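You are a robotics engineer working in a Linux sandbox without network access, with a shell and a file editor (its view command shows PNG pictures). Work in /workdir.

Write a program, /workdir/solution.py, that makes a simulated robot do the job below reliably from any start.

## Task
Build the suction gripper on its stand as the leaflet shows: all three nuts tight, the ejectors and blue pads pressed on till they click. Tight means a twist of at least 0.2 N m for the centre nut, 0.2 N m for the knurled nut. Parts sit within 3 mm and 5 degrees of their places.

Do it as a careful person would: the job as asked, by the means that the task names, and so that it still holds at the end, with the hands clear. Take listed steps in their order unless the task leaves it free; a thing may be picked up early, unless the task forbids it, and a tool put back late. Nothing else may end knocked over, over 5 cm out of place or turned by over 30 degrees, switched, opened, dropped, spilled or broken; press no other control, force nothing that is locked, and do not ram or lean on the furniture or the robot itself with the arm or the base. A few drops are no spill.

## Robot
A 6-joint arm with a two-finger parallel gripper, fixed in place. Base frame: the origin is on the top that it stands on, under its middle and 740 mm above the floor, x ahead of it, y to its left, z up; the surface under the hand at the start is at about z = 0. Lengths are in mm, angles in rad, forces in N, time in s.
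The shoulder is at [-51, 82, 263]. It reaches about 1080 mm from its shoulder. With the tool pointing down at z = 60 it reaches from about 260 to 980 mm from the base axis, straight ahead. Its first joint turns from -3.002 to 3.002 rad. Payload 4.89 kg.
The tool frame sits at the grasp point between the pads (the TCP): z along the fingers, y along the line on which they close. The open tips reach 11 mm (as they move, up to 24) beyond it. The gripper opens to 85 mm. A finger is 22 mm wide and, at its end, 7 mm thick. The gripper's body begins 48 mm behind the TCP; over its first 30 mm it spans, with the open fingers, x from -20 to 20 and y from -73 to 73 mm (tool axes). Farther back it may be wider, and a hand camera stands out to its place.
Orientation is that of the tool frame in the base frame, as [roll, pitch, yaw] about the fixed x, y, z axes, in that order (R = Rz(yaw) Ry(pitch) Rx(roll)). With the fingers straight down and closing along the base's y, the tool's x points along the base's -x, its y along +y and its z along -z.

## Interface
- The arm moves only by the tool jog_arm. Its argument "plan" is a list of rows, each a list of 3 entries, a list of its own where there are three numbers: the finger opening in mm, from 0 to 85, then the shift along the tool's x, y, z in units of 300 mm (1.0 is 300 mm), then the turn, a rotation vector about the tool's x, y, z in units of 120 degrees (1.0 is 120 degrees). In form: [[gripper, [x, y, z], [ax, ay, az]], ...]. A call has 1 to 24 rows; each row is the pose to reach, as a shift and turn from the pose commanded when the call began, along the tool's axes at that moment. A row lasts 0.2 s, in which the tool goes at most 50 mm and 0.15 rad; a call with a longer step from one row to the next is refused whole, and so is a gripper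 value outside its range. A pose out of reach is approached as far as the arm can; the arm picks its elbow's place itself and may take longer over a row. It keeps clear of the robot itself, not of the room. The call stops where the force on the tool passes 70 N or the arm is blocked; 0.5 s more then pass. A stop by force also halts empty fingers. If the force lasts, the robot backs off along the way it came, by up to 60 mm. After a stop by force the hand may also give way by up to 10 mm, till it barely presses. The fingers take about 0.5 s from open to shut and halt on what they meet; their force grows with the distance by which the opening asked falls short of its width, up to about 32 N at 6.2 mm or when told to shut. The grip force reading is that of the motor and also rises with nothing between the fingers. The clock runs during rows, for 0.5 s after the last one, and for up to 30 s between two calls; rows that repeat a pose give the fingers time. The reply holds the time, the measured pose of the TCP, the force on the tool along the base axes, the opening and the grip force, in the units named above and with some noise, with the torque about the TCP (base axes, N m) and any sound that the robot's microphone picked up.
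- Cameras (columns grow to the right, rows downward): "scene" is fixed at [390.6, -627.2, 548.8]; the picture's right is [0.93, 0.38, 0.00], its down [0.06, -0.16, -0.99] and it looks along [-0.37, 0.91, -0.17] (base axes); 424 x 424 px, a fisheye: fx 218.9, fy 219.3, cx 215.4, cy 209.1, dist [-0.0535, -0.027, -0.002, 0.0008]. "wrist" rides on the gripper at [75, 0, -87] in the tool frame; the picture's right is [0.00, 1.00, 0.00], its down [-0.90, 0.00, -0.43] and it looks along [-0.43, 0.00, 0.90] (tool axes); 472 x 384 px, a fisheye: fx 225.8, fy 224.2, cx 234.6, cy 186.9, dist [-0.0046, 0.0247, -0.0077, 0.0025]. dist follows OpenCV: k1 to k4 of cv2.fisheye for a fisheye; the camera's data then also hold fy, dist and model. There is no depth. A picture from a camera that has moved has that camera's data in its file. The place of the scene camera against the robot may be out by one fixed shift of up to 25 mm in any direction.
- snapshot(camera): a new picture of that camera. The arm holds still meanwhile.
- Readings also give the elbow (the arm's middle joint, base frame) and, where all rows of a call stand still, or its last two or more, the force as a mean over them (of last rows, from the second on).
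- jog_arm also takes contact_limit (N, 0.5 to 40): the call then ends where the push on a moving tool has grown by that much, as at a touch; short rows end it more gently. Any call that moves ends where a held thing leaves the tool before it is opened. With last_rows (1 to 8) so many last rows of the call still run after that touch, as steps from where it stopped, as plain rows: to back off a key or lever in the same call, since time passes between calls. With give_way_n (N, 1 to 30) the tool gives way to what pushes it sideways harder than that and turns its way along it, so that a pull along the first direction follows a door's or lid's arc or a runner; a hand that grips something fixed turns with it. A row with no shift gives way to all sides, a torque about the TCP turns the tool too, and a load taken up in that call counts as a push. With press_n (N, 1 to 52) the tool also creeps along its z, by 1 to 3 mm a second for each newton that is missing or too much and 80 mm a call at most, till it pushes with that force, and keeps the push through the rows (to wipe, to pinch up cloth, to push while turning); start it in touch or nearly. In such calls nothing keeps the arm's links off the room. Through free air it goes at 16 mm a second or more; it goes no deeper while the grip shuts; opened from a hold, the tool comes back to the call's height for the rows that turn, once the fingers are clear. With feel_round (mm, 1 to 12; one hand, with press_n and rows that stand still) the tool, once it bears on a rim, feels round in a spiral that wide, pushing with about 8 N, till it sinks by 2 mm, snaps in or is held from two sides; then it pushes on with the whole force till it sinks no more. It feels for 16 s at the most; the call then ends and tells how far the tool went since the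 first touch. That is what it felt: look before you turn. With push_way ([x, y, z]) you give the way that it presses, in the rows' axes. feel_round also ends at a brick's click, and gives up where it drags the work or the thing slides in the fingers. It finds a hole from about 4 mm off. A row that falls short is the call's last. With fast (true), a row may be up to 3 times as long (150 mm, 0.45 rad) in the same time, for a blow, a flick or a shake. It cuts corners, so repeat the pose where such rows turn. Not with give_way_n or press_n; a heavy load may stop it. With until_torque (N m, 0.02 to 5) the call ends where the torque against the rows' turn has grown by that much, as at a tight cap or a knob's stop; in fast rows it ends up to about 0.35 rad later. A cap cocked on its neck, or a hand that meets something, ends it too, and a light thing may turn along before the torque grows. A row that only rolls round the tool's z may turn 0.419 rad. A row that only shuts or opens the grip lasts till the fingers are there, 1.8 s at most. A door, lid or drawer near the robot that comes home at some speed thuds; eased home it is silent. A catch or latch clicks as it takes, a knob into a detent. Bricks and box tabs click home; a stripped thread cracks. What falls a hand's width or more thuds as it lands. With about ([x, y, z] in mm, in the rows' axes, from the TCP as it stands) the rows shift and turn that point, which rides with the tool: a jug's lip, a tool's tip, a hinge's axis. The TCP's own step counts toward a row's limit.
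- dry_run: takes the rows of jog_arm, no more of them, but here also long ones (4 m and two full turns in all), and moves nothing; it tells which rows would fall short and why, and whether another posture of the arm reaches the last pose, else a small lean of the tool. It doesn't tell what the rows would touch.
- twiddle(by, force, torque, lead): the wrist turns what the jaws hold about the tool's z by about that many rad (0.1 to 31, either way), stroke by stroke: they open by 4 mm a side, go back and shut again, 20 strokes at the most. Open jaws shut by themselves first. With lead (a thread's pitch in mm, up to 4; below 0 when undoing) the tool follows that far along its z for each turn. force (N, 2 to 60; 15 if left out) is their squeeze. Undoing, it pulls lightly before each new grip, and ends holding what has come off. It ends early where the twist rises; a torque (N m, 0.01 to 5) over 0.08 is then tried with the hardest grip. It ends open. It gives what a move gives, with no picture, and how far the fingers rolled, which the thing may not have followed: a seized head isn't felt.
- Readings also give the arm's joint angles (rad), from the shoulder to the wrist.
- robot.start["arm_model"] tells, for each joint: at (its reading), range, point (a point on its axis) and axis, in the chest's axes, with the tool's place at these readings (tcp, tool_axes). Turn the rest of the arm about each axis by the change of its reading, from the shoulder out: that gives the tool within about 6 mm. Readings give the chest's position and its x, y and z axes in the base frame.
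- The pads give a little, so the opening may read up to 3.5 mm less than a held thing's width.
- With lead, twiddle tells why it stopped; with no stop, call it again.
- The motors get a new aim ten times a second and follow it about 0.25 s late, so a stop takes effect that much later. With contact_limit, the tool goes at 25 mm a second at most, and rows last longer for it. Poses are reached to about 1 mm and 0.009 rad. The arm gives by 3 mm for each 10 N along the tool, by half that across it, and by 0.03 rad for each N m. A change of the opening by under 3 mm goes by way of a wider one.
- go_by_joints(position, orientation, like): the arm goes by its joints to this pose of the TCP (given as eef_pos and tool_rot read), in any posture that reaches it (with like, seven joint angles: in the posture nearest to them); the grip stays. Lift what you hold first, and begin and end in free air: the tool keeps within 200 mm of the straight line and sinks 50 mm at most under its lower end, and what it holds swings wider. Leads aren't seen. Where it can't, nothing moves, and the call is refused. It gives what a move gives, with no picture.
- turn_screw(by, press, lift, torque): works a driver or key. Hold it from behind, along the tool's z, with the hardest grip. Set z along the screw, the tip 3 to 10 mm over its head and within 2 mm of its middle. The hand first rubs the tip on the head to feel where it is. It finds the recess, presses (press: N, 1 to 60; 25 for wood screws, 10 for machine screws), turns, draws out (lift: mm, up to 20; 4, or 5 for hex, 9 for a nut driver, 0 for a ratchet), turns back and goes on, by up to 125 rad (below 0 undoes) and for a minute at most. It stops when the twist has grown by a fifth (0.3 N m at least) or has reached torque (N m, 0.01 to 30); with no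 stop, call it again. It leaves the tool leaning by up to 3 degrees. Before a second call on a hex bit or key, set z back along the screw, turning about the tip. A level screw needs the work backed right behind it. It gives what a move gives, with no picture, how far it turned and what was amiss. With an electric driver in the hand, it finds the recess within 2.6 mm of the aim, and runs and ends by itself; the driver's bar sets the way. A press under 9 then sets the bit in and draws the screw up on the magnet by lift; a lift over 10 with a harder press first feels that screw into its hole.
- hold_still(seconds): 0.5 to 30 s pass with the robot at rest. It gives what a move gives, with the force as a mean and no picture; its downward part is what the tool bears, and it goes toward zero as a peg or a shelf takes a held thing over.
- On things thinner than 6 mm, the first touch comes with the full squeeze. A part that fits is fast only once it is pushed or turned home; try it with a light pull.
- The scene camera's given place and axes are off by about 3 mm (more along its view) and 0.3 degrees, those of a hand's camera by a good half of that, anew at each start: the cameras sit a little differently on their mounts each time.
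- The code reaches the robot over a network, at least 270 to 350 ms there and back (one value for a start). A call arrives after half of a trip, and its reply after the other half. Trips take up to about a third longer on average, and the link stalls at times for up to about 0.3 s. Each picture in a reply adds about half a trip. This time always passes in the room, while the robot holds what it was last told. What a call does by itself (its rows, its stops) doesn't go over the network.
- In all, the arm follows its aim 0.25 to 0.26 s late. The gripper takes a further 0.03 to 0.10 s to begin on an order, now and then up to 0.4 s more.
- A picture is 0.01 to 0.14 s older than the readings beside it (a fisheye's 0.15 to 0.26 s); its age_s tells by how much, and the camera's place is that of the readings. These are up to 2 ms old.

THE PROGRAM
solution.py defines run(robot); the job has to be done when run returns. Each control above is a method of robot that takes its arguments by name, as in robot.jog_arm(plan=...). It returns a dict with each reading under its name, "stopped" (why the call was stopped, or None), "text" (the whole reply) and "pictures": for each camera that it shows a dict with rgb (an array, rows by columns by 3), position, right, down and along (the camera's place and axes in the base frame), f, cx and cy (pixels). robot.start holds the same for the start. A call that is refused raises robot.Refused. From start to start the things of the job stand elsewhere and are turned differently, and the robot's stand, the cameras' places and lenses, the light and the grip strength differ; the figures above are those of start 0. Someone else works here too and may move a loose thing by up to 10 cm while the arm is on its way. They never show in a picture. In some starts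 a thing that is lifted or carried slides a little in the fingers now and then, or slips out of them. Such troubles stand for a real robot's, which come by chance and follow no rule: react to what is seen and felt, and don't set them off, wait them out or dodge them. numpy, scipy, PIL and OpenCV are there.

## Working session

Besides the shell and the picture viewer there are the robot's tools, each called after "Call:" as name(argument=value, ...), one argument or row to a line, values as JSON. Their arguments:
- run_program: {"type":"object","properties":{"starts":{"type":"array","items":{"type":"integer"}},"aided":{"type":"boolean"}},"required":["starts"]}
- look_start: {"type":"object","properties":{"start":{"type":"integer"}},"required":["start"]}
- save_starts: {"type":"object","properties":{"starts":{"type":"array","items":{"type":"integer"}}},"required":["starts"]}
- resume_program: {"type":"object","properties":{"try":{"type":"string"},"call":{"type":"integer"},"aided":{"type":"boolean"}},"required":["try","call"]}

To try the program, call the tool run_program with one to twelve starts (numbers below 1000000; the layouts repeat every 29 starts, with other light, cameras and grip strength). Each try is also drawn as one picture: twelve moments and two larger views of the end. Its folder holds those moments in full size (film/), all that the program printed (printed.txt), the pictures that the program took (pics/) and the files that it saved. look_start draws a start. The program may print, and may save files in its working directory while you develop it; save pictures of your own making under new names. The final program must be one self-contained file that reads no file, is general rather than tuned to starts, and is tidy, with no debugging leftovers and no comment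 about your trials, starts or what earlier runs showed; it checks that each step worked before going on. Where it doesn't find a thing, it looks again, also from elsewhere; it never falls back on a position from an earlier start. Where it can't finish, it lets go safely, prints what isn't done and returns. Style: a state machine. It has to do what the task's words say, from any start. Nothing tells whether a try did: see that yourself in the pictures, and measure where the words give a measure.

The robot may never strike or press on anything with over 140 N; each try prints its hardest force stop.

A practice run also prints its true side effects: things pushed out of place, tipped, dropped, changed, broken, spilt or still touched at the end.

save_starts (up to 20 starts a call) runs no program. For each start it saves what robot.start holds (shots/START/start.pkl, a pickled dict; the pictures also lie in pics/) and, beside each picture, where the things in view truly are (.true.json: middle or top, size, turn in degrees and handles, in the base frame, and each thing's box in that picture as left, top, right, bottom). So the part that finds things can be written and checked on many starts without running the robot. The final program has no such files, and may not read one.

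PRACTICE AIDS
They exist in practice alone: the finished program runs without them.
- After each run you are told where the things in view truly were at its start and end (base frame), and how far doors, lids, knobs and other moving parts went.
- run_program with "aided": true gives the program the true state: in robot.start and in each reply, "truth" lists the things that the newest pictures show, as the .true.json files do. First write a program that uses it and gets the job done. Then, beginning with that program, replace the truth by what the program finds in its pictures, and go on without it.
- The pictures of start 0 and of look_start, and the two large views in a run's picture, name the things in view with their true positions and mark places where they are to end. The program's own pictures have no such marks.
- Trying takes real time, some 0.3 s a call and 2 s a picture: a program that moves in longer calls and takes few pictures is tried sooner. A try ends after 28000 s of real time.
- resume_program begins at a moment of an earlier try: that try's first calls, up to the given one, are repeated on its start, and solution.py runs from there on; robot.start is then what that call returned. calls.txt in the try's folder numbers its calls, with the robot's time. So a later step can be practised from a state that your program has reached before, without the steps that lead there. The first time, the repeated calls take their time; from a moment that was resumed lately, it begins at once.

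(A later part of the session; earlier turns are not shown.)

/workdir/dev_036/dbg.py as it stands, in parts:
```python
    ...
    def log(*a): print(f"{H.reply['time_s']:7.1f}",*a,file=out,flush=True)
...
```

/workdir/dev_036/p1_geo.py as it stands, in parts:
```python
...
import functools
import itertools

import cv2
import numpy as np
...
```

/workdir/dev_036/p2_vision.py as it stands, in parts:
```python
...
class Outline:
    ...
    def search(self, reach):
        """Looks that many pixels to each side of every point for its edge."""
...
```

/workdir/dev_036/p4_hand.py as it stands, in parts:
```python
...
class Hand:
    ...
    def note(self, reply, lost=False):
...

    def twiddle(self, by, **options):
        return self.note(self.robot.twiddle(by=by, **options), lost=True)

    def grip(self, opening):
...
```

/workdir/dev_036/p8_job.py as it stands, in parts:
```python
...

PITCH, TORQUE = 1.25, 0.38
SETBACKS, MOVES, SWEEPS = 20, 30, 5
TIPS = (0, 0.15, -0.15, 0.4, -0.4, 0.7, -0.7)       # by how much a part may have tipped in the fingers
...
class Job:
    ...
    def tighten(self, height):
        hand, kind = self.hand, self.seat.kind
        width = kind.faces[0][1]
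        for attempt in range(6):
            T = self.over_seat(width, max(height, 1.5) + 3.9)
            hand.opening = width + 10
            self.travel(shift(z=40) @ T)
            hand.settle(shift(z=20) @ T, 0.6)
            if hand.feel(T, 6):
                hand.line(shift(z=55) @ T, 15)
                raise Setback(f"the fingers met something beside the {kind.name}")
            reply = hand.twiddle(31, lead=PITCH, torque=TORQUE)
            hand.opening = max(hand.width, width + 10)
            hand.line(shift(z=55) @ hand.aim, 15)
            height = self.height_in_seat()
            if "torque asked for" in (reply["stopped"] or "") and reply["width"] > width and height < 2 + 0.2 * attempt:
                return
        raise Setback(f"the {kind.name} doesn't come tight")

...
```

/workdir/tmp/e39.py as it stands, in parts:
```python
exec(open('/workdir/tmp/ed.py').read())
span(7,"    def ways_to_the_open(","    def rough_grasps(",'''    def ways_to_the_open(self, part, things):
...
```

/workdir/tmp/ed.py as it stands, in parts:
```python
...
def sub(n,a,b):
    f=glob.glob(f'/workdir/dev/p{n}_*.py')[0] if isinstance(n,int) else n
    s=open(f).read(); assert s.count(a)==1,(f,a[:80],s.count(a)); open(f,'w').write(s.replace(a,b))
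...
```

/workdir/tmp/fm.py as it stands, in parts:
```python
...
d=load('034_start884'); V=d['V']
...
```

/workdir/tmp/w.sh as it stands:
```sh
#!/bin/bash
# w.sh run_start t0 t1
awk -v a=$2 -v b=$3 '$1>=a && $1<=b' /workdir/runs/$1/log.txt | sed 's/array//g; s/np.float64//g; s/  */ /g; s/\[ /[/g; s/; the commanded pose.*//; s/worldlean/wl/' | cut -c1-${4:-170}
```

```bash
cd /workdir && tmp/w.sh 036_start1169 425 625 200 | grep -v "look\|settle" | head -30; grep -n twiddle runs/036_start1169/calls.txt | head -5 | cut -c1-200; python3 - <<'E'
import glob,re
# grip force and twiddle stop stats
n=0;f=0
for r in sorted(glob.glob('/workdir/runs/0[23]*/log.txt')):
    s=open(r).read(); n+=s.count('twiddle 31'); k=[l for l in s.splitlines() if 'passed its limit' in l and 'rolled' in l]
    if k: print(r,k[0][:9],k[0][-50:])
print(n)
E
```

```text
 471.7 reply ['fingers rolled: 18.5', 'strokes: 7']
 471.7 twiddle 31 tool [-0.62 0.1 30.9 ] w 38.8
 473.3 height 1.81 [-0.5 -0.83 1.81 0.07 -0.02 0. ] 
 480.5 feel [1.08 0.18 -0.87]
 549.8 reply ['fingers rolled: 19.024', 'strokes: 7']
 549.8 twiddle 31 tool [-0.55 0.03 27.9 ] w 41.0
 551.4 height -1.6 [-0.7 -0.58 -1.6 0.02 -0.08 -0. ] 
 562.6 feel [-0.2 1.17 -0.87]
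 579.9 reply ['stopped: the force on the tool passed its limit at 70 N (the readings are from after the stop); the commanded ', 'fingers rolled: 0.716', 'strokes: 1']
 579.9 twiddle 31 tool [0.44 0.03 29.7 ] w 27.4
 581.5 height 0.46 [-0.06 -0.17 0.46 0.01 -0.01 0. ] 
 592.5 feel [0.2 -0.04 0.93]
 604.3 reply ['fingers rolled: 0.192', 'strokes: 2', 'stopped: the twist at the wrist rose to the torque asked for']
 604.3 twiddle 31 tool [-0.06 -0.18 28.4 ] w 40.8
 606.0 height 0.93 [-0.23 0.2 0.93 -0.01 -0.05 0. ] 
 614.6 built [('cross beam', ([-1.36, -0.12, 0.26, 0.01, 0.01, 0. ]))]
 614.6 SAY the centre nut is on
 614.6 plan pad plate [358.35 224.27 -0.59] tilt 1 aside False ('cost 0.9 sq 1 flip 0 open 68 back 48 wl 0', 'tip', ([0., -0., 3.])) cpu 0.0
 621.5 refresh True [-0.03 0.05 0.06 -0.01 -0.09 -0.02]
209:209 471.7 s twiddle
216:216 549.8 s twiddle
225:225 579.9 s twiddle
234:234 604.3 s twiddle
301:301 783.8 s twiddle
/workdir/runs/029_start27/log.txt   456.4   ommanded ', 'fingers rolled: 0.698', 'strokes: 1']
/workdir/runs/033_start588/log.txt   520.7    commanded ', 'fingers rolled: 0.0', 'strokes: 0']
/workdir/runs/036_start1169/log.txt   579.9   ommanded ', 'fingers rolled: 0.716', 'strokes: 1']
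840
```

Call:
run_program(
  starts=[1171,1172,1173,1174,1175,1176,1177,1178,1179,1180,1181,1182],
)

```text
start 1171: the program ran to its end; ended at 1383 s after 512 calls; force stops 0; side effects: none; picture: runs/037_start1171/film.png
truly, at the start (base frame, mm): flange adapter middle [457.0, 274.0, 10.0], turned 60.0 degrees; cross beam middle [358.0, 489.0, 22.0], turned 95.0 degrees; pad plate middle [402.0, 221.0, 21.0], turned -155.0 degrees; pad plate middle [430.0, 88.0, 21.0], turned 70.0 degrees; centre nut middle [202.0, 381.0, 7.0], turned 144.0 degrees; knurled nut middle [264.0, 384.0, 7.0], turned -27.0 degrees; knurled nut middle [329.0, 337.0, 7.0], turned 98.0 degrees; vacuum ejector middle [120.0, 928.0, 18.0], turned 65.0 degrees; vacuum ejector middle [470.0, 679.0, 18.0], turned -123.0 degrees; suction pad middle [509.0, 571.0, 10.0], turned -56.0 degrees; suction pad middle [155.0, 725.0, 10.0], turned 49.0 degrees; suction pad middle [294.0, 629.0, 9.0], turned -108.0 degrees; suction pad middle [418.0, 750.0, 10.0], turned 146.0 degrees; suction pad middle [248.0, 619.0, 10.0], turned -66.0 degrees; suction pad middle [384.0, 959.0, 10.0], turned 172.0 degrees; suction pad middle [426.0, 697.0, 10.0], turned -97.0 degrees
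truly, at the end (base frame, mm): flange adapter middle [275.0, 500.0, 60.0], turned 90.0 degrees; cross beam middle [275.0, 500.0, 87.0], turned 90.0 degrees; pad plate middle [275.0, 378.0, 103.0], turned -90.0 degrees; pad plate middle [275.0, 622.0, 103.0], turned 90.0 degrees; centre nut middle [275.0, 500.0, 89.0], turned 145.0 degrees; knurled nut middle [275.0, 622.0, 97.0], turned -79.0 degrees; knurled nut middle [275.0, 378.0, 97.0], turned 76.0 degrees; vacuum ejector middle [275.0, 564.0, 100.0], turned 89.0 degrees; vacuum ejector middle [275.0, 436.0, 100.0], turned -90.0 degrees; suction pad middle [326.0, 361.0, 126.0], turned -57.0 degrees; suction pad middle [224.0, 395.0, 126.0], turned 50.0 degrees; suction pad middle [326.0, 395.0, 126.0], turned -94.0 degrees; suction pad middle [326.0, 638.0, 126.0], turned 145.0 degrees; suction pad middle [224.0, 361.0, 126.0], turned -65.0 degrees; suction pad middle [326.0, 604.0, 126.0], turned 169.0 degrees; suction pad middle [224.0, 605.0, 126.0], turned -98.0 degrees
the gripper is built

start 1172: the program ran to its end; ended at 1394 s after 533 calls; force stops 0; side effects: none; picture: runs/037_start1172/film.png
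truly, at the start (base frame, mm): flange adapter middle [307.0, -185.0, 10.0], turned 20.0 degrees; cross beam middle [669.0, 109.0, 33.0], turned 45.0 degrees; pad plate middle [388.0, 191.0, 21.0], turned 134.0 degrees; pad plate middle [449.0, 23.0, 23.0], turned 122.0 degrees; centre nut middle [639.0, 175.0, 7.0], turned 64.0 degrees; knurled nut middle [433.0, 142.0, 7.0], turned -72.0 degrees; knurled nut middle [433.0, -104.0, 7.0], turned -33.0 degrees; vacuum ejector middle [825.0, 349.0, 18.0], turned 79.0 degrees; vacuum ejector middle [903.0, 406.0, 18.0], turned 70.0 degrees; suction pad middle [537.0, 91.0, 10.0], turned -149.0 degrees; suction pad middle [894.0, 320.0, 10.0], turned -71.0 degrees; suction pad middle [783.0, 315.0, 10.0], turned 146.0 degrees; suction pad middle [478.0, 310.0, 10.0], turned 113.0 degrees; suction pad middle [831.0, 206.0, 10.0], turned 132.0 degrees; suction pad middle [566.0, 377.0, 10.0], turned 119.0 degrees; suction pad middle [659.0, 288.0, 10.0], turned -118.0 degrees
truly, at the end (base frame, mm): flange adapter middle [548.0, 229.0, 60.0], turned 45.0 degrees; cross beam middle [548.0, 229.0, 87.0], turned 45.0 degrees; pad plate middle [634.0, 316.0, 103.0], turned 45.0 degrees; pad plate middle [462.0, 143.0, 103.0], turned 45.0 degrees; centre nut middle [549.0, 229.0, 89.0], turned 38.0 degrees; knurled nut middle [462.0, 143.0, 97.0], turned -63.0 degrees; knurled nut middle [634.0, 316.0, 97.0], turned -3.0 degrees; vacuum ejector middle [503.0, 184.0, 100.0], turned 46.0 degrees; vacuum ejector middle [593.0, 275.0, 100.0], turned 46.0 degrees; suction pad middle [486.0, 95.0, 126.0], turned -150.0 degrees; suction pad middle [586.0, 340.0, 126.0], turned -162.0 degrees; suction pad middle [610.0, 364.0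, 126.0], turned -70.0 degrees; suction pad middle [658.0, 268.0, 126.0], turned 114.0 degrees; suction pad middle [414.0, 167.0, 126.0], turned 114.0 degrees; suction pad middle [682.0, 292.0, 126.0], turned 162.0 degrees; suction pad middle [510.0, 119.0, 126.0], turned 119.0 degrees
the gripper is built

start 1173: the program ran to its end; ended at 1461 s after 552 calls; force stops 0; side effects: none; picture: runs/037_start1173/film.png
truly, at the start (base frame, mm): flange adapter middle [428.0, -84.0, 10.0], turned 131.0 degrees; cross beam middle [561.0, 128.0, 31.0], turned 131.0 degrees; pad plate middle [351.0, -252.0, 21.0], turned 116.0 degrees; pad plate middle [326.0, 136.0, 28.0], turned -58.0 degrees; centre nut middle [328.0, -154.0, 7.0], turned -80.0 degrees; knurled nut middle [175.0, 54.0, 7.0], turned 40.0 degrees; knurled nut middle [544.0, -32.0, 7.0], turned 149.0 degrees; vacuum ejector middle [678.0, 598.0, 18.0], turned -66.0 degrees; vacuum ejector middle [912.0, 323.0, 18.0], turned 55.0 degrees; suction pad middle [448.0, 277.0, 10.0], turned 70.0 degrees; suction pad middle [861.0, 301.0, 10.0], turned 177.0 degrees; suction pad middle [912.0, 615.0, 10.0], turned -75.0 degrees; suction pad middle [564.0, 357.0, 10.0], turned 72.0 degrees; suction pad middle [658.0, 325.0, 10.0], turned -76.0 degrees; suction pad middle [860.0, 578.0, 10.0], turned 5.0 degrees; suction pad middle [665.0, 511.0, 10.0], turned 90.0 degrees
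truly, at the end (base frame, mm): flange adapter middle [549.0, 229.0, 60.0], turned -135.0 degrees; cross beam middle [548.0, 229.0, 87.0], turned -135.0 degrees; pad plate middle [634.0, 315.0, 103.0], turned 45.0 degrees; pad plate middle [461.0, 143.0, 103.0], turned -135.0 degrees; centre nut middle [549.0, 229.0, 89.0], turned -54.0 degrees; knurled nut middle [634.0, 315.0, 97.0], turned 54.0 degrees; knurled nut middle [462.0, 143.0, 97.0], turned 147.0 degrees; vacuum ejector middle [593.0, 275.0, 100.0], turned -135.0 degrees; vacuum ejector middle [503.0, 184.0, 100.0], turned 44.0 degrees; suction pad middle [486.0, 95.0, 126.0], turned 30.0 degrees; suction pad middle [682.0, 291.0, 126.0], turned 178.0 degrees; suction pad middle [509.0, 119.0, 127.0], turned 115.0 degrees; suction pad middle [658.0, 267.0, 126.0], turned -104.0 degrees; suction pad middle [413.0, 167.0, 126.0], turned 73.0 degrees; suction pad middle [437.0, 191.0, 126.0], turned -15.0 degrees; suction pad middle [586.0, 339.0, 126.0], turned 9.0 degrees
the gripper is built

start 1174: the program ran to its end; ended at 1655 s after 640 calls; force stops 0; side effects: none; picture: runs/037_start1174/film.png
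truly, at the start (base frame, mm): flange adapter middle [419.0, -82.0, 10.0], turned -45.0 degrees; cross beam middle [676.0, 159.0, 30.0], turned -158.0 degrees; pad plate middle [487.0, 50.0, 21.0], turned 65.0 degrees; pad plate middle [336.0, 134.0, 29.0], turned -89.0 degrees; centre nut middle [408.0, -172.0, 7.0], turned 30.0 degrees; knurled nut middle [367.0, -137.0, 7.0], turned -75.0 degrees; knurled nut middle [574.0, 25.0, 7.0], turned -170.0 degrees; vacuum ejector middle [532.0, 382.0, 18.0], turned -132.0 degrees; vacuum ejector middle [600.0, 439.0, 18.0], turned 26.0 degrees; suction pad middle [844.0, 302.0, 10.0], turned 156.0 degrees; suction pad middle [663.0, 455.0, 10.0], turned -33.0 degrees; suction pad middle [595.0, 353.0, 10.0], turned 125.0 degrees; suction pad middle [734.0, 568.0, 10.0], turned 177.0 degrees; suction pad middle [721.0, 519.0, 10.0], turned -57.0 degrees; suction pad middle [492.0, 284.0, 10.0], turned -56.0 degrees; suction pad middle [795.0, 334.0, 10.0], turned 157.0 degrees
truly, at the end (base frame, mm): flange adapter middle [548.0, 230.0, 60.0], turned 44.0 degrees; cross beam middle [548.0, 230.0, 87.0], turned -135.0 degrees; pad plate middle [634.0, 316.0, 103.0], turned 45.0 degrees; pad plate middle [462.0, 144.0, 103.0], turned -135.0 degrees; centre nut middle [548.0, 230.0, 89.0], turned 52.0 degrees; knurled nut middle [634.0, 316.0, 97.0], turned -32.0 degrees; knurled nut middle [462.0, 143.0, 97.0], turned -168.0 degrees; vacuum ejector middle [503.0, 184.0, 100.0], turned -135.0 degrees; vacuum ejector middle [593.0, 275.0, 100.0], turned -134.0 degrees; suction pad middle [510.0, 120.0, 126.0], turned -117.0 degrees; suction pad middle [682.0, 292.0, 126.0], turned 154.0 degrees; suction pad middle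 [437.0, 192.0, 127.0], turned -34.0 degrees; suction pad middle [413.0, 168.0, 126.0], turned 123.0 degrees; suction pad middle [610.0, 364.0, 126.0], turned 175.0 degrees; suction pad middle [586.0, 340.0, 126.0], turned 2.0 degrees; suction pad middle [485.0, 96.0, 126.0], turned -25.0 degrees
168 pick: the pad plate isn't where it was
275 put_on: the flange adapter slipped out of the fingers
1358 put_on: the pad slipped out of the fingers
the gripper is built

start 1175: the program ran to its end; ended at 1531 s after 583 calls; force stops 0; side effects: none; picture: runs/037_start1175/film.png
truly, at the start (base frame, mm): flange adapter middle [479.0, -21.0, 10.0], turned -159.0 degrees; cross beam middle [645.0, 113.0, 33.0], turned 39.0 degrees; pad plate middle [484.0, 147.0, 27.0], turned -50.0 degrees; pad plate middle [420.0, -130.0, 21.0], turned -51.0 degrees; centre nut middle [426.0, 55.0, 7.0], turned 11.0 degrees; knurled nut middle [404.0, 120.0, 7.0], turned -136.0 degrees; knurled nut middle [428.0, 277.0, 7.0], turned -138.0 degrees; vacuum ejector middle [606.0, 398.0, 18.0], turned -110.0 degrees; vacuum ejector middle [648.0, 600.0, 18.0], turned -177.0 degrees; suction pad middle [657.0, 255.0, 10.0], turned -3.0 degrees; suction pad middle [721.0, 310.0, 10.0], turned -108.0 degrees; suction pad middle [634.0, 298.0, 10.0], turned 48.0 degrees; suction pad middle [645.0, 360.0, 10.0], turned -12.0 degrees; suction pad middle [921.0, 489.0, 10.0], turned -84.0 degrees; suction pad middle [572.0, 263.0, 20.0], turned 25.0 degrees; suction pad middle [623.0, 465.0, 10.0], turned -171.0 degrees
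truly, at the end (base frame, mm): flange adapter middle [548.0, 230.0, 60.0], turned -135.0 degrees; cross beam middle [548.0, 230.0, 87.0], turned 45.0 degrees; pad plate middle [634.0, 316.0, 103.0], turned -135.0 degrees; pad plate middle [462.0, 144.0, 103.0], turned -135.0 degrees; centre nut middle [548.0, 230.0, 89.0], turned 14.0 degrees; knurled nut middle [462.0, 143.0, 97.0], turned -138.0 degrees; knurled nut middle [634.0, 316.0, 97.0], turned -166.0 degrees; vacuum ejector middle [503.0, 184.0, 100.0], turned -135.0 degrees; vacuum ejector middle [594.0, 274.0, 100.0], turned -135.0 degrees; suction pad middle [414.0, 168.0, 126.0], turned -2.0 degrees; suction pad middle [682.0, 291.0, 126.0], turned -108.0 degrees; suction pad middle [510.0, 120.0, 126.0], turned 79.0 degrees; suction pad middle [658.0, 267.0, 126.0], turned -42.0 degrees; suction pad middle [586.0, 340.0, 126.0], turned -86.0 degrees; suction pad middle [486.0, 96.0, 126.0], turned 90.0 degrees; suction pad middle [438.0, 192.0, 126.0], turned 160.0 degrees
669 put_on: the pad plate slipped out of the fingers
735 pick: the knurled nut slipped out of the fingers
the gripper is built

start 1176: the program ran to its end; ended at 1353 s after 523 calls; force stops 0; side effects: none; picture: runs/037_start1176/film.png
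truly, at the start (base frame, mm): flange adapter middle [353.0, 301.0, 10.0], turned 111.0 degrees; cross beam middle [621.0, 147.0, 31.0], turned 25.0 degrees; pad plate middle [325.0, -161.0, 21.0], turned 74.0 degrees; pad plate middle [361.0, 114.0, 21.0], turned -106.0 degrees; centre nut middle [467.0, -68.0, 7.0], turned 114.0 degrees; knurled nut middle [379.0, -42.0, 7.0], turned 161.0 degrees; knurled nut middle [265.0, -196.0, 7.0], turned -147.0 degrees; vacuum ejector middle [787.0, 312.0, 18.0], turned 89.0 degrees; vacuum ejector middle [520.0, 406.0, 18.0], turned -167.0 degrees; suction pad middle [830.0, 356.0, 10.0], turned 161.0 degrees; suction pad middle [815.0, 423.0, 10.0], turned -11.0 degrees; suction pad middle [444.0, 390.0, 10.0], turned 172.0 degrees; suction pad middle [714.0, 583.0, 10.0], turned 106.0 degrees; suction pad middle [941.0, 466.0, 10.0], turned -121.0 degrees; suction pad middle [537.0, 316.0, 10.0], turned 160.0 degrees; suction pad middle [747.0, 280.0, 10.0], turned 147.0 degrees
truly, at the end (base frame, mm): flange adapter middle [477.0, 230.0, 60.0], turned 44.0 degrees; cross beam middle [477.0, 229.0, 87.0], turned 45.0 degrees; pad plate middle [563.0, 316.0, 103.0], turned 45.0 degrees; pad plate middle [391.0, 143.0, 103.0], turned -135.0 degrees; centre nut middle [477.0, 230.0, 89.0], turned 118.0 degrees; knurled nut middle [391.0, 143.0, 97.0], turned 167.0 degrees; knurled nut middle [563.0, 316.0, 97.0], turned -79.0 degrees; vacuum ejector middle [523.0, 275.0, 100.0], turned 46.0 degrees; vacuum ejector middle [432.0, 184.0, 100.0], turned -135.0 degrees; suction pad middle [611.0, 292.0, 126.0], turned 161.0 degrees; suction pad middle [515.0, 339.0, 126.0], turned -9.0 degrees; suction pad middle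 [415.0, 95.0, 126.0], turned 142.0 degrees; suction pad middle [539.0, 364.0, 126.0], turned 167.0 degrees; suction pad middle [587.0, 268.0, 126.0], turned -120.0 degrees; suction pad middle [439.0, 119.0, 126.0], turned 130.0 degrees; suction pad middle [367.0, 191.0, 126.0], turned 148.0 degrees
213 pick: the flange adapter isn't where it was
the gripper is built

start 1177: the program ran to its end; ended at 1821 s after 708 calls; force stops 0; side effects: none; picture: runs/037_start1177/film.png
truly, at the start (base frame, mm): flange adapter middle [429.0, 94.0, 10.0], turned -31.0 degrees; cross beam middle [445.0, 500.0, 33.0], turned 90.0 degrees; pad plate middle [375.0, 271.0, 32.0], turned 44.0 degrees; pad plate middle [241.0, 408.0, 28.0], turned 177.0 degrees; centre nut middle [486.0, 203.0, 7.0], turned 24.0 degrees; knurled nut middle [339.0, 351.0, 7.0], turned 81.0 degrees; vacuum ejector middle [378.0, 660.0, 18.0], turned 130.0 degrees; vacuum ejector middle [265.0, 970.0, 18.0], turned -151.0 degrees; suction pad middle [279.0, 921.0, 18.0], turned -133.0 degrees; suction pad middle [155.0, 843.0, 10.0], turned -113.0 degrees; suction pad middle [484.0, 677.0, 10.0], turned -173.0 degrees; suction pad middle [245.0, 651.0, 10.0], turned 128.0 degrees; suction pad middle [353.0, 587.0, 10.0], turned 119.0 degrees; suction pad middle [419.0, 799.0, 10.0], turned -30.0 degrees; suction pad middle [225.0, 749.0, 18.0], turned 75.0 degrees; leaflet middle [24.0, 474.0, 133.0], turned 79.0 degrees
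truly, at the end (base frame, mm): flange adapter middle [275.0, 500.0, 60.0], turned 90.0 degrees; cross beam middle [275.0, 499.0, 87.0], turned 90.0 degrees; pad plate middle [274.0, 377.0, 103.0], turned 90.0 degrees; pad plate middle [275.0, 621.0, 103.0], turned 90.0 degrees; centre nut middle [275.0, 500.0, 89.0], turned 21.0 degrees; knurled nut middle [275.0, 377.0, 97.0], turned 166.0 degrees; knurled nut middle [275.0, 621.0, 97.0], turned 128.0 degrees; vacuum ejector middle [275.0, 435.0, 100.0], turned -90.0 degrees; vacuum ejector middle [275.0, 563.0, 100.0], turned -90.0 degrees; suction pad middle [224.0, 604.0, 126.0], turned -133.0 degrees; suction pad middle [224.0, 638.0, 126.0], turned -115.0 degrees; suction pad middle [325.0, 394.0, 126.0], turned -176.0 degrees; suction pad middle [223.0, 360.0, 126.0], turned 131.0 degrees; suction pad middle [223.0, 394.0, 126.0], turned 141.0 degrees; suction pad middle [325.0, 360.0, 126.0], turned 75.0 degrees; suction pad middle [326.0, 638.0, 126.0], turned -45.0 degrees
931 pick: the knurled nut slipped out of the fingers
1574 pick: the pad isn't where it was
the gripper is built

start 1178: the program ran to its end; ended at 2881 s after 716 calls; force stops 0; side effects: none; picture: runs/037_start1178/film.png
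truly, at the start (base frame, mm): flange adapter middle [365.0, 381.0, 10.0], turned -170.0 degrees; cross beam middle [444.0, 500.0, 33.0], turned 90.0 degrees; pad plate middle [395.0, 245.0, 21.0], turned -50.0 degrees; pad plate middle [486.0, 24.0, 21.0], turned -4.0 degrees; centre nut middle [119.0, 376.0, 7.0], turned -145.0 degrees; knurled nut middle [441.0, -11.0, 7.0], turned -43.0 degrees; knurled nut middle [418.0, 57.0, 7.0], turned -21.0 degrees; vacuum ejector middle [381.0, 684.0, 18.0], turned 99.0 degrees; suction pad middle [408.0, 789.0, 10.0], turned 114.0 degrees; suction pad middle [320.0, 634.0, 10.0], turned 40.0 degrees; suction pad middle [171.0, 544.0, 10.0], turned -38.0 degrees; suction pad middle [277.0, 782.0, 18.0], turned -31.0 degrees; suction pad middle [191.0, 632.0, 10.0], turned -55.0 degrees; suction pad middle [272.0, 623.0, 10.0], turned -140.0 degrees
truly, at the end (base frame, mm): flange adapter middle [274.0, 500.0, 60.0], turned -90.0 degrees; cross beam middle [275.0, 500.0, 87.0], turned 90.0 degrees; pad plate middle [274.0, 377.0, 103.0], turned -90.0 degrees; pad plate middle [275.0, 621.0, 103.0], turned 90.0 degrees; centre nut middle [274.0, 500.0, 89.0], turned -170.0 degrees; knurled nut middle [275.0, 622.0, 97.0], turned -5.0 degrees; knurled nut middle [274.0, 378.0, 97.0], turned 5.0 degrees; vacuum ejector middle [274.0, 436.0, 100.0], turned 91.0 degrees; vacuum ejector middle [275.0, 564.0, 100.0], turned 90.0 degrees; suction pad middle [326.0, 638.0, 126.0], turned 113.0 degrees; suction pad middle [325.0, 360.0, 126.0], turned 40.0 degrees; suction pad middle [224.0, 639.0, 126.0], turned -117.0 degrees; suction pad middle [223.0, 360.0, 126.0], turned 80.0 degrees; suction pad middle [326.0, 604.0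, 126.0], turned -31.0 degrees; suction pad middle [223.0, 394.0, 126.0], turned 4.0 degrees; suction pad middle [224.0, 605.0, 126.0], turned -48.0 degrees
1110 fasten: the knurled nut doesn't come tight
1551 fasten: the knurled nut doesn't come tight
2522 put_on: the pad slipped out of the fingers
2534 fasten: the pad isn't in its seat
2620 pick: the fingers met something beside the pad
the gripper is built

start 1179: the program ran to its end; ended at 1459 s after 544 calls; force stops 0; side effects: none; picture: runs/037_start1179/film.png
truly, at the start (base frame, mm): flange adapter middle [533.0, 8.0, 10.0], turned 28.0 degrees; cross beam middle [464.0, 196.0, 26.0], turned -99.0 degrees; pad plate middle [227.0, -170.0, 28.0], turned -55.0 degrees; pad plate middle [414.0, -75.0, 21.0], turned -145.0 degrees; centre nut middle [577.0, -55.0, 7.0], turned 173.0 degrees; knurled nut middle [371.0, 117.0, 7.0], turned 126.0 degrees; knurled nut middle [262.0, -196.0, 7.0], turned -96.0 degrees; vacuum ejector middle [769.0, 301.0, 18.0], turned -167.0 degrees; vacuum ejector middle [722.0, 253.0, 18.0], turned 93.0 degrees; suction pad middle [701.0, 156.0, 14.0], turned 28.0 degrees; suction pad middle [607.0, 324.0, 10.0], turned -94.0 degrees; suction pad middle [685.0, 568.0, 10.0], turned -123.0 degrees; suction pad middle [818.0, 611.0, 10.0], turned 137.0 degrees; suction pad middle [602.0, 112.0, 10.0], turned -38.0 degrees; suction pad middle [736.0, 420.0, 18.0], turned -70.0 degrees; suction pad middle [953.0, 395.0, 10.0], turned -152.0 degrees
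truly, at the end (base frame, mm): flange adapter middle [548.0, 230.0, 60.0], turned 45.0 degrees; cross beam middle [548.0, 230.0, 87.0], turned -135.0 degrees; pad plate middle [634.0, 316.0, 103.0], turned 46.0 degrees; pad plate middle [461.0, 144.0, 103.0], turned -135.0 degrees; centre nut middle [548.0, 230.0, 89.0], turned 165.0 degrees; knurled nut middle [461.0, 144.0, 97.0], turned 67.0 degrees; knurled nut middle [634.0, 316.0, 97.0], turned -9.0 degrees; vacuum ejector middle [593.0, 275.0, 100.0], turned -136.0 degrees; vacuum ejector middle [502.0, 185.0, 100.0], turned -135.0 degrees; suction pad middle [509.0, 120.0, 126.0], turned -2.0 degrees; suction pad middle [413.0, 169.0, 126.0], turned -63.0 degrees; suction pad middle [682.0, 293.0, 126.0], turned -153.0 degrees; suction pad middle [609.0, 364.0, 126.0], turned 137.0 degrees; suction pad middle [485.0, 96.0, 126.0], turned -66.0 degrees; suction pad middle [658.0, 268.0, 126.0], turned -68.0 degrees; suction pad middle [437.0, 193.0, 126.0], turned -152.0 degrees
the gripper is built

start 1180: the program ran to its end; ended at 1458 s after 565 calls; force stops 0; side effects: none; picture: runs/037_start1180/film.png
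truly, at the start (base frame, mm): flange adapter middle [422.0, -88.0, 10.0], turned 143.0 degrees; cross beam middle [597.0, 110.0, 33.0], turned 45.0 degrees; pad plate middle [275.0, -80.0, 28.0], turned -52.0 degrees; pad plate middle [398.0, 78.0, 30.0], turned -20.0 degrees; centre nut middle [534.0, 120.0, 7.0], turned 54.0 degrees; knurled nut middle [275.0, -123.0, 9.0], turned -58.0 degrees; vacuum ejector middle [649.0, 566.0, 18.0], turned -27.0 degrees; vacuum ejector middle [826.0, 437.0, 18.0], turned 32.0 degrees; suction pad middle [588.0, 485.0, 10.0], turned -56.0 degrees; suction pad middle [594.0, 323.0, 10.0], turned -179.0 degrees; suction pad middle [770.0, 243.0, 10.0], turned 160.0 degrees; suction pad middle [514.0, 197.0, 20.0], turned 106.0 degrees; suction pad middle [858.0, 362.0, 10.0], turned 162.0 degrees; suction pad middle [379.0, 313.0, 10.0], turned -17.0 degrees; suction pad middle [472.0, 420.0, 10.0], turned 27.0 degrees; leaflet middle [334.0, 491.0, 133.0], turned 51.0 degrees
truly, at the end (base frame, mm): flange adapter middle [477.0, 230.0, 60.0], turned -135.0 degrees; cross beam middle [477.0, 230.0, 87.0], turned 45.0 degrees; pad plate middle [563.0, 316.0, 103.0], turned 45.0 degrees; pad plate middle [390.0, 144.0, 103.0], turned 45.0 degrees; centre nut middle [477.0, 230.0, 89.0], turned 81.0 degrees; knurled nut middle [563.0, 316.0, 97.0], turned 6.0 degrees; knurled nut middle [390.0, 144.0, 97.0], turned -17.0 degrees; vacuum ejector middle [432.0, 185.0, 100.0], turned 45.0 degrees; vacuum ejector middle [522.0, 275.0, 100.0], turned 45.0 degrees; suction pad middle [539.0, 364.0, 126.0], turned 131.0 degrees; suction pad middle [515.0, 340.0, 126.0], turned -56.0 degrees; suction pad middle [438.0, 120.0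, 126.0], turned 151.0 degrees; suction pad middle [587.0, 268.0, 126.0], turned 157.0 degrees; suction pad middle [414.0, 96.0, 126.0], turned -44.0 degrees; suction pad middle [611.0, 292.0, 126.0], turned 160.0 degrees; suction pad middle [342.0, 168.0, 126.0], turned -47.0 degrees
184 pick: the pad plate isn't where it was
the gripper is built

start 1181: the program ran to its end; ended at 1621 s after 609 calls; force stops 0; side effects: none; picture: runs/037_start1181/film.png
truly, at the start (base frame, mm): flange adapter middle [515.0, 76.0, 10.0], turned -89.0 degrees; cross beam middle [565.0, 7.0, 32.0], turned -136.0 degrees; pad plate middle [299.0, -132.0, 30.0], turned 73.0 degrees; pad plate middle [382.0, 36.0, 29.0], turned 62.0 degrees; centre nut middle [228.0, -180.0, 7.0], turned -139.0 degrees; knurled nut middle [403.0, -110.0, 7.0], turned 104.0 degrees; knurled nut middle [306.0, 163.0, 7.0], turned 136.0 degrees; vacuum ejector middle [741.0, 228.0, 18.0], turned 140.0 degrees; vacuum ejector middle [793.0, 288.0, 18.0], turned 3.0 degrees; suction pad middle [644.0, 214.0, 10.0], turned 14.0 degrees; suction pad middle [559.0, 336.0, 10.0], turned -128.0 degrees; suction pad middle [842.0, 231.0, 10.0], turned -167.0 degrees; suction pad middle [589.0, 230.0, 10.0], turned -123.0 degrees; suction pad middle [502.0, 399.0, 10.0], turned 53.0 degrees; suction pad middle [932.0, 482.0, 10.0], turned 14.0 degrees; suction pad middle [629.0, 476.0, 10.0], turned 152.0 degrees
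truly, at the end (base frame, mm): flange adapter middle [513.0, 195.0, 60.0], turned -134.0 degrees; cross beam middle [513.0, 194.0, 87.0], turned -135.0 degrees; pad plate middle [599.0, 280.0, 103.0], turned -135.0 degrees; pad plate middle [425.0, 108.0, 103.0], turned 45.0 degrees; centre nut middle [513.0, 195.0, 89.0], turned -80.0 degrees; knurled nut middle [599.0, 280.0, 97.0], turned 148.0 degrees; knurled nut middle [426.0, 109.0, 97.0], turned 112.0 degrees; vacuum ejector middle [467.0, 149.0, 100.0], turned -134.0 degrees; vacuum ejector middle [558.0, 239.0, 100.0], turned 46.0 degrees; suction pad middle [449.0, 60.0, 126.0], turned 63.0 degrees; suction pad middle [377.0, 133.0, 126.0], turned -154.0 degrees; suction pad middle [623.0, 232.0, 126.0], turned -167.0 degrees; suction pad middle [401.0, 157.0, 126.0], turned -123.0 degrees; suction pad middle [473.0, 84.0, 126.0], turned 51.0 degrees; suction pad middle [647.0, 256.0, 126.0], turned 13.0 degrees; suction pad middle [551.0, 304.0, 127.0], turned 154.0 degrees
1258 put_on: the pad slipped out of the fingers
the gripper is built

start 1182: the program ran to its end; ended at 1796 s after 702 calls; force stops 1, the hardest at 70 N; side effects: none; picture: runs/037_start1182/film.png
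truly, at the start (base frame, mm): flange adapter middle [363.0, 404.0, 10.0], turned 108.0 degrees; cross beam middle [480.0, 489.0, 29.0], turned -98.0 degrees; pad plate middle [446.0, 205.0, 30.0], turned 156.0 degrees; pad plate middle [187.0, 346.0, 21.0], turned 89.0 degrees; centre nut middle [156.0, 261.0, 7.0], turned 173.0 degrees; knurled nut middle [296.0, 388.0, 7.0], turned 174.0 degrees; vacuum ejector middle [127.0, 576.0, 18.0], turned -175.0 degrees; vacuum ejector middle [411.0, 896.0, 18.0], turned -70.0 degrees; suction pad middle [144.0, 784.0, 10.0], turned -146.0 degrees; suction pad middle [227.0, 634.0, 10.0], turned 107.0 degrees; suction pad middle [124.0, 503.0, 10.0], turned -84.0 degrees; suction pad middle [163.0, 863.0, 10.0], turned -28.0 degrees; suction pad middle [88.0, 855.0, 10.0], turned 109.0 degrees; leaflet middle [-29.0, 525.0, 133.0], turned 87.0 degrees
truly, at the end (base frame, mm): flange adapter middle [275.0, 499.0, 60.0], turned 90.0 degrees; cross beam middle [275.0, 499.0, 87.0], turned -90.0 degrees; pad plate middle [276.0, 622.0, 103.0], turned 90.0 degrees; pad plate middle [274.0, 377.0, 103.0], turned 90.0 degrees; centre nut middle [275.0, 500.0, 89.0], turned 146.0 degrees; knurled nut middle [275.0, 377.0, 97.0], turned -172.0 degrees; knurled nut middle [276.0, 621.0, 97.0], turned 116.0 degrees; vacuum ejector middle [275.0, 435.0, 100.0], turned -90.0 degrees; vacuum ejector middle [276.0, 563.0, 100.0], turned -90.0 degrees; suction pad middle [327.0, 604.0, 126.0], turned -94.0 degrees; suction pad middle [223.0, 394.0, 126.0], turned -176.0 degrees; suction pad middle [327.0, 638.0, 126.0], turned -43.0 degrees; suction pad middle [223.0, 360.0, 126.0], turned 136.0 degrees; suction pad middle [325.0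, 360.0, 126.0], turned -117.0 degrees; suction pad middle [225.0, 605.0, 126.0], turned -28.0 degrees; suction pad middle [325.0, 394.0, 126.0], turned -85.0 degrees
937 pick: the fingers didn't close on the pad plate
the gripper is built
```

```bash
cd /workdir && tmp/w.sh 037_start1178 640 2000 130 | grep -v "look\|settle\|feel" | awk 'NR<26 || NR>44' | head -52; echo; t=$(grep -i "force on" runs/037_start1182/log.txt | head -1 | awk '{print int($1)}'); tmp/w.sh 037_start1182 $((t-35)) $((t+28)) 200 | grep -v "look\|settle" | head -14
```

```text
 645.5 refresh True [-0.49 -0.41 0. 0. -0. -0. ]
 653.3 grip 16.6 28.0 [0.26 0.33 0.22]
 653.3 hold q 0.81 change [0.19 0.1 0. 0. -0. -0. ] mid [-0.79 -0.1 17.7 ] w 28.0
 660.7 hold q 0.75 change [-0. -0.25 -0.12 0. -0. -0. ] mid [-0.79 0.15 17.82] w 28.0
 664.4 press 6 {} off [0.28 -0.25 11.15] tilt 0.2 yaw -0.1 F [1.73 -0.47 0.18]
 665.7 press 2 {} off [0.24 -0.06 10.05] tilt 0.1 yaw -0.1 F [0.88 -0.61 -0.4 ]
 668.5 height 6.59 [1.09 -0.33 6.59 0.01 0.04 -0. ] 
 740.0 reply ['fingers rolled: 18.151', 'strokes: 7']
 740.0 twiddle 31 tool [1.04 0.2 29.57] w 41.0
 741.6 height 2.82 [-0.19 0.51 2.82 -0.04 -0.02 -0. ] 
 809.9 reply ['fingers rolled: 15.533', 'strokes: 6']
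 809.9 twiddle 31 tool [0.34 0.4 25.97] w 40.9
 811.5 height -0.64 [0.1 0.35 -0.64 -0.02 0.01 -0. ] 
 890.1 reply ['fingers rolled: 14.085', 'strokes: 7', 'stopped: it turns too hard, or the strokes slip, at about 0.34 N m']
 890.1 twiddle 31 tool [0.94 0.3 24.57] w 41.2
 891.7 height -0.64 [0.11 0.06 -0.64 0.01 0.02 -0. ] 
 967.6 reply ['fingers rolled: 16.581', 'strokes: 6']
 967.6 twiddle 31 tool [0.54 0. 26.47] w 40.7
 969.2 height -1.01 [0.15 0.34 -1.01 -0. 0.02 -0. ] 
 1038.5 reply ['fingers rolled: 15.533', 'strokes: 6']
 1038.5 twiddle 31 tool [0.24 -0.4 26.77] w 42.2
 1040.1 height -1.0 [-0.06 0.37 -1. -0.02 0.01 -0. ] 
 1108.1 reply ['fingers rolled: 15.533', 'strokes: 6']
 1108.1 twiddle 31 tool [0.14 0.2 27.37] w 41.9
 1109.7 height -0.91 [-0.01 0.36 -0.91 -0.01 0.02 -0. ] 
 1550.7 height -1.01 [0.16 0.44 -1.01 -0.01 0.02 -0. ] 
 1550.7 SAY fasten: the knurled nut doesn't come tight
 1552.7 height -1.55 [-0.19 0.46 -1.55 -0.02 0.01 -0. ] 
 1597.1 reply ['fingers rolled: 4.817', 'strokes: 4', 'stopped: it turns too hard, or the strokes slip, at about 0.35 N m']
 1597.1 twiddle 31 tool [0.34 0.2 28.37] w 41.8
 1598.7 height -0.88 [0.12 0.09 -0.88 -0.01 0.02 -0. ] 
 1666.1 reply ['fingers rolled: 12.933', 'strokes: 6']
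 1666.1 twiddle 31 tool [0.24 0.4 28.07] w 41.4
 1667.8 height -0.57 [0.01 0.53 -0.57 -0.01 0.02 -0. ] 
 1737.5 reply ['fingers rolled: 15.533', 'strokes: 6']
 1737.5 twiddle 31 tool [0.34 0.3 26.87] w 41.0
 1739.1 height -1.17 [-0.08 0.74 -1.17 -0.02 0.01 -0. ] 
 1819.4 reply ['fingers rolled: 13.422', 'strokes: 7']
 1819.4 twiddle 31 tool [0.34 0.7 27.37] w 41.3
 1821.0 height -1.85 [0.78 -0.36 -1.85 -0. 0.03 -0. ] 
 1901.3 reply ['fingers rolled: 16.371', 'strokes: 8', 'stopped: the twist at the wrist rose to the torque asked for']
 1901.3 twiddle 31 tool [0.64 0.2 27.67] w 41.0
 1902.9 height -0.95 [1.06 -0.21 -0.95 0.01 0.03 -0. ] 
 1915.9 built [('cross beam', ([-1.05, -0.31, 0.26, 0.04, -0.01, -0.06])), ('pad plate', ([0.3 , 0.49, -0.45, -0. , 0.05, 0.32])),
 1915.9 SAY the knurled nut is on
 1915.9 plan knurled nut [440.77 -10.73 -0. ] tilt 0 aside False ('cost 0.0 sq 1 flip 0 open 40 back 48 wl 0', 'tip', ([0. , -0. ,
 1919.6 refresh True [-0.91 -0.61 0. 0. -0. -0.01]
 1927.7 grip 16.6 25.5 [-0.07 0.17 0.19]
 1927.7 hold q 0.87 change [-0.15 0.01 0. 0. -0. -0. ] mid [-0.14 -0.01 17.5 ] w 25.5
 1938.7 hold q 0.75 change [-0. -0.03 -0.08 0. -0. -0. ] mid [-0.14 0.01 17.58] w 25.5
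 1942.4 press 6 {} off [0.34 -0.48 8.92] tilt 0.1 yaw -0.2 F [0.67 0.07 -0.22]
 1943.7 press 2 {} off [0.71 -0.58 7.22] tilt 0.2 yaw -0.2 F [3.48 -1.14 -1.07]

 910.0 detect 14 []
 910.0 plan pad plate [453.49 202.21 8.73] tilt 21 aside False ('cost 11.0 sq 0 flip 0 open 61 back 48 wl 9', 'tip', ([1.01, -0. , -0.96])) cpu 0.4
 925.3 refresh True [-0.24 -0.3 0.65 0.29 -0.82 -0.15]
 932.1 feel [0.38 0.68 -0.61]
 933.8 reply ['stopped in row 1: the force on the tool passed its limit at 70 N (the readings are from after the stop); the c']
 933.8 grip 45.5 47.9 [0.43 -0.89 5.34]
 937.0 SAY pick: the fingers didn't close on the pad plate
 944.7 detect 2 [('pad plate', ([447. , 205.44, 9.29]), 18), ('knurled nut', ([477.91, 192.93, -0. ]), 0)]
 944.7 plan pad plate [447. 205.44 9.29] tilt 18 aside False ('cost 3.5 sq 1 flip 0 open 61 back 48 wl 18', 'tip', ([0., 20., 3.])) cpu 0.1
 949.6 refresh True [0.16 0.11 0.06 -0.02 -0.22 -0.04]
 956.3 feel [-0.02 0.71 0.13]
 957.6 grip 45.0 56.1 [-0.25 0.12 0.74]
 957.6 hold q 0.96 change [0.68 0.23 -1.76 0.38 0.29 -0.27] mid [-20.76 -0.19 20.3 ] w 56.1
 960.0 feel [-0.19 -0.21 0.64]
```

```bash
cd /workdir; grep -h "turns too hard" runs/0[23]*/log.txt | grep -o "at about.*N m" | sort | uniq -c; python3 - <<'E'
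import glob,collections
c=collections.Counter()
for r in sorted(glob.glob('/workdir/runs/03[3-9]*/log.txt')):
    n=0
    for l in open(r):
        if 'twiddle 31' in l: n+=1
        if 'nut is on' in l:
            c[n]+=1
            if n>4: print(r.split('/')[-2],n,l.strip()[:50])
            n=0
print(sorted(c.items()))
E
grep -l "twiddle" dev/e*.py; ls -d runs/00* | tr '\n' ' '
```

```text
      1 at about 0.34 N m
      1 at about 0.35 N m
037_start1178 17 1915.9 SAY the knurled nut is on
037_start1178 6 2404.4 SAY the knurled nut is on
[(2, 6), (3, 154), (4, 2), (6, 1), (17, 1)]
dev/e6.py
runs/002_start1 runs/004_start1 runs/005_start1 runs/006_start1 runs/007_start1 runs/008_start1 runs/009_start13 runs/009_start28 
```

```bash
cd /workdir && tmp/w.sh 037_start1178 1110 1552 130 | grep  "reply" ; tmp/w.sh 037_start1178 1940 2410 130 | grep  "reply\|height"; tmp/w.sh 037_start1178 300 640 130 | grep  "reply\|height"; grep -h -i "twiddle\|twist\|rolled" runs/00[5-8]_start1/printed.txt | cut -c1-220 | head -30
```

```text
 1186.5 reply ['fingers rolled: 15.533', 'strokes: 6']
 1261.1 reply ['fingers rolled: 15.533', 'strokes: 6']
 1331.9 reply ['fingers rolled: 15.533', 'strokes: 6']
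 1401.2 reply ['fingers rolled: 12.217', 'strokes: 6']
 1474.3 reply ['fingers rolled: 15.533', 'strokes: 6']
 1549.1 reply ['fingers rolled: 15.533', 'strokes: 6']
 1946.9 height 6.55 [1.13 -0.45 6.55 0.01 0.05 -0. ] 
 2012.6 reply ['fingers rolled: 17.802', 'strokes: 7']
 2014.2 height 2.99 [0.07 -0.24 2.99 0. -0.01 -0. ] 
 2089.3 reply ['fingers rolled: 18.85', 'strokes: 7']
 2090.9 height -0.4 [-0.02 -0.16 -0.4 0.01 0. -0. ] 
 2163.8 reply ['fingers rolled: 15.708', 'strokes: 6']
 2165.5 height -0.9 [0.08 -0.09 -0.9 0. 0.01 -0. ] 
 2236.1 reply ['fingers rolled: 15.708', 'strokes: 6']
 2237.7 height -0.96 [0.21 -0.3 -0.96 0.01 0.02 -0. ] 
 2310.2 reply ['fingers rolled: 15.708', 'strokes: 6']
 2311.8 height -0.57 [0.2 -0.34 -0.57 0.01 0.02 -0. ] 
 2391.2 reply ['fingers rolled: 12.636', 'strokes: 7', 'stopped: the twist at the wrist rose to the torque asked for']
 2392.8 height -0.25 [0.9 -0.12 -0.25 0.01 0.04 -0. ] 
 317.5 height -0.02 [0.34 -0.05 -0.02 -0. 0.03 -0.06] 
 353.6 height 7.83 [0.39 0.01 7.83 0.01 0.03 0. ] 
 420.4 reply ['fingers rolled: 18.5', 'strokes: 7']
 422.0 height 2.81 [-1.01 -0.47 2.81 0.02 -0.1 -0. ] 
 488.7 reply ['fingers rolled: 15.882', 'strokes: 6']
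 490.3 height -0.94 [-0.65 -0.61 -0.94 0.03 -0.06 -0. ] 
 548.8 reply ['fingers rolled: 7.645', 'strokes: 6', 'stopped: the twist at the wrist rose to the torque asked for']
 550.4 height 1.37 [-0.42 0.13 1.37 0. -0.03 0. ] 
 593.6 height -0.72 [0.27 0.07 -0.72 0.22 -0. -0.17] 
 636.3 height -0.76 [0.59 0.08 -0.76 0.29 -0.01 0.08] 
```

```bash
cd /workdir && head -30 dev/p1_geo.py && cat > tmp/e.py <<'E'
exec(open('/workdir/tmp/ed.py').read())
sub(1,'import itertools\n','import itertools\nimport re\n')
sub(4,'''    def twiddle(self, by, **options):
        return self.note(self.robot.twiddle(by=by, **options), lost=True)
''','''    def twiddle(self, by, torque, **options):
        """Turns what stands between the fingers; returns the twist that ended it, or 0."""
        stop = self.note(self.robot.twiddle(by=by, torque=torque, **options), lost=True)["stopped"] or ""
        slipping = re.search(r"strokes slip, at about ([\\d.]+) N m", stop)
        return float(slipping[1]) if slipping else torque * ("torque asked for" in stop)
''')
sub(8,'''            reply = hand.twiddle(31, lead=PITCH, torque=TORQUE)
            hand.opening = max(hand.width, width + 10)
''','''            overdue = max(attempt - 2, 0)
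            twist = hand.twiddle(31, torque=TORQUE - 0.03 * overdue, force=15 + 15 * overdue, lead=PITCH)
            tight = twist > TIGHT and hand.width > width
            hand.opening = max(hand.width, width + 10)
''')
sub(8,'''            if "torque asked for" in (reply["stopped"] or "") and reply["width"] > width and height < 2 + 0.2 * attempt:''','''            if tight and height < 2 + 0.2 * attempt:''')
sub(8,'PITCH, TORQUE = 1.25, 0.38\n','PITCH, TORQUE, TIGHT = 1.25, 0.38, 0.27             # mm; N m asked for, and the least that will do\n')
E
python3 tmp/e.py; awk 'length>120' dev/p*.py; ./mk.sh dev/dbg.py
```

```text
"""Builds the suction gripper on its stand, in the order of the leaflet.

The hand camera finds the bench, the stand and the parts by fitting edge
models to its pictures.  Each part is fetched, measured in the fingers, put on
with force feedback and checked before the next one is begun.
Units: mm, rad, N, N m.  Poses are 4 x 4 matrices in the base frame.
"""
import contextlib
import dataclasses
import functools
import itertools

import cv2
import numpy as np
from scipy.sparse.csgraph import dijkstra
from scipy.spatial.transform import Rotation

PI = np.pi
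UP = np.array([0.0, 0.0, 1.0])


# ------------------------------------------------------------------ geometry

def unit(v):
    v = np.asarray(v, float)
    return v / np.maximum(np.linalg.norm(v, axis=-1, keepdims=True), 1e-12)


def wrap(angle, period=2 * PI):
    return (angle + period / 2) % period - period / 2
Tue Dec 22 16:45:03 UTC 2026
```

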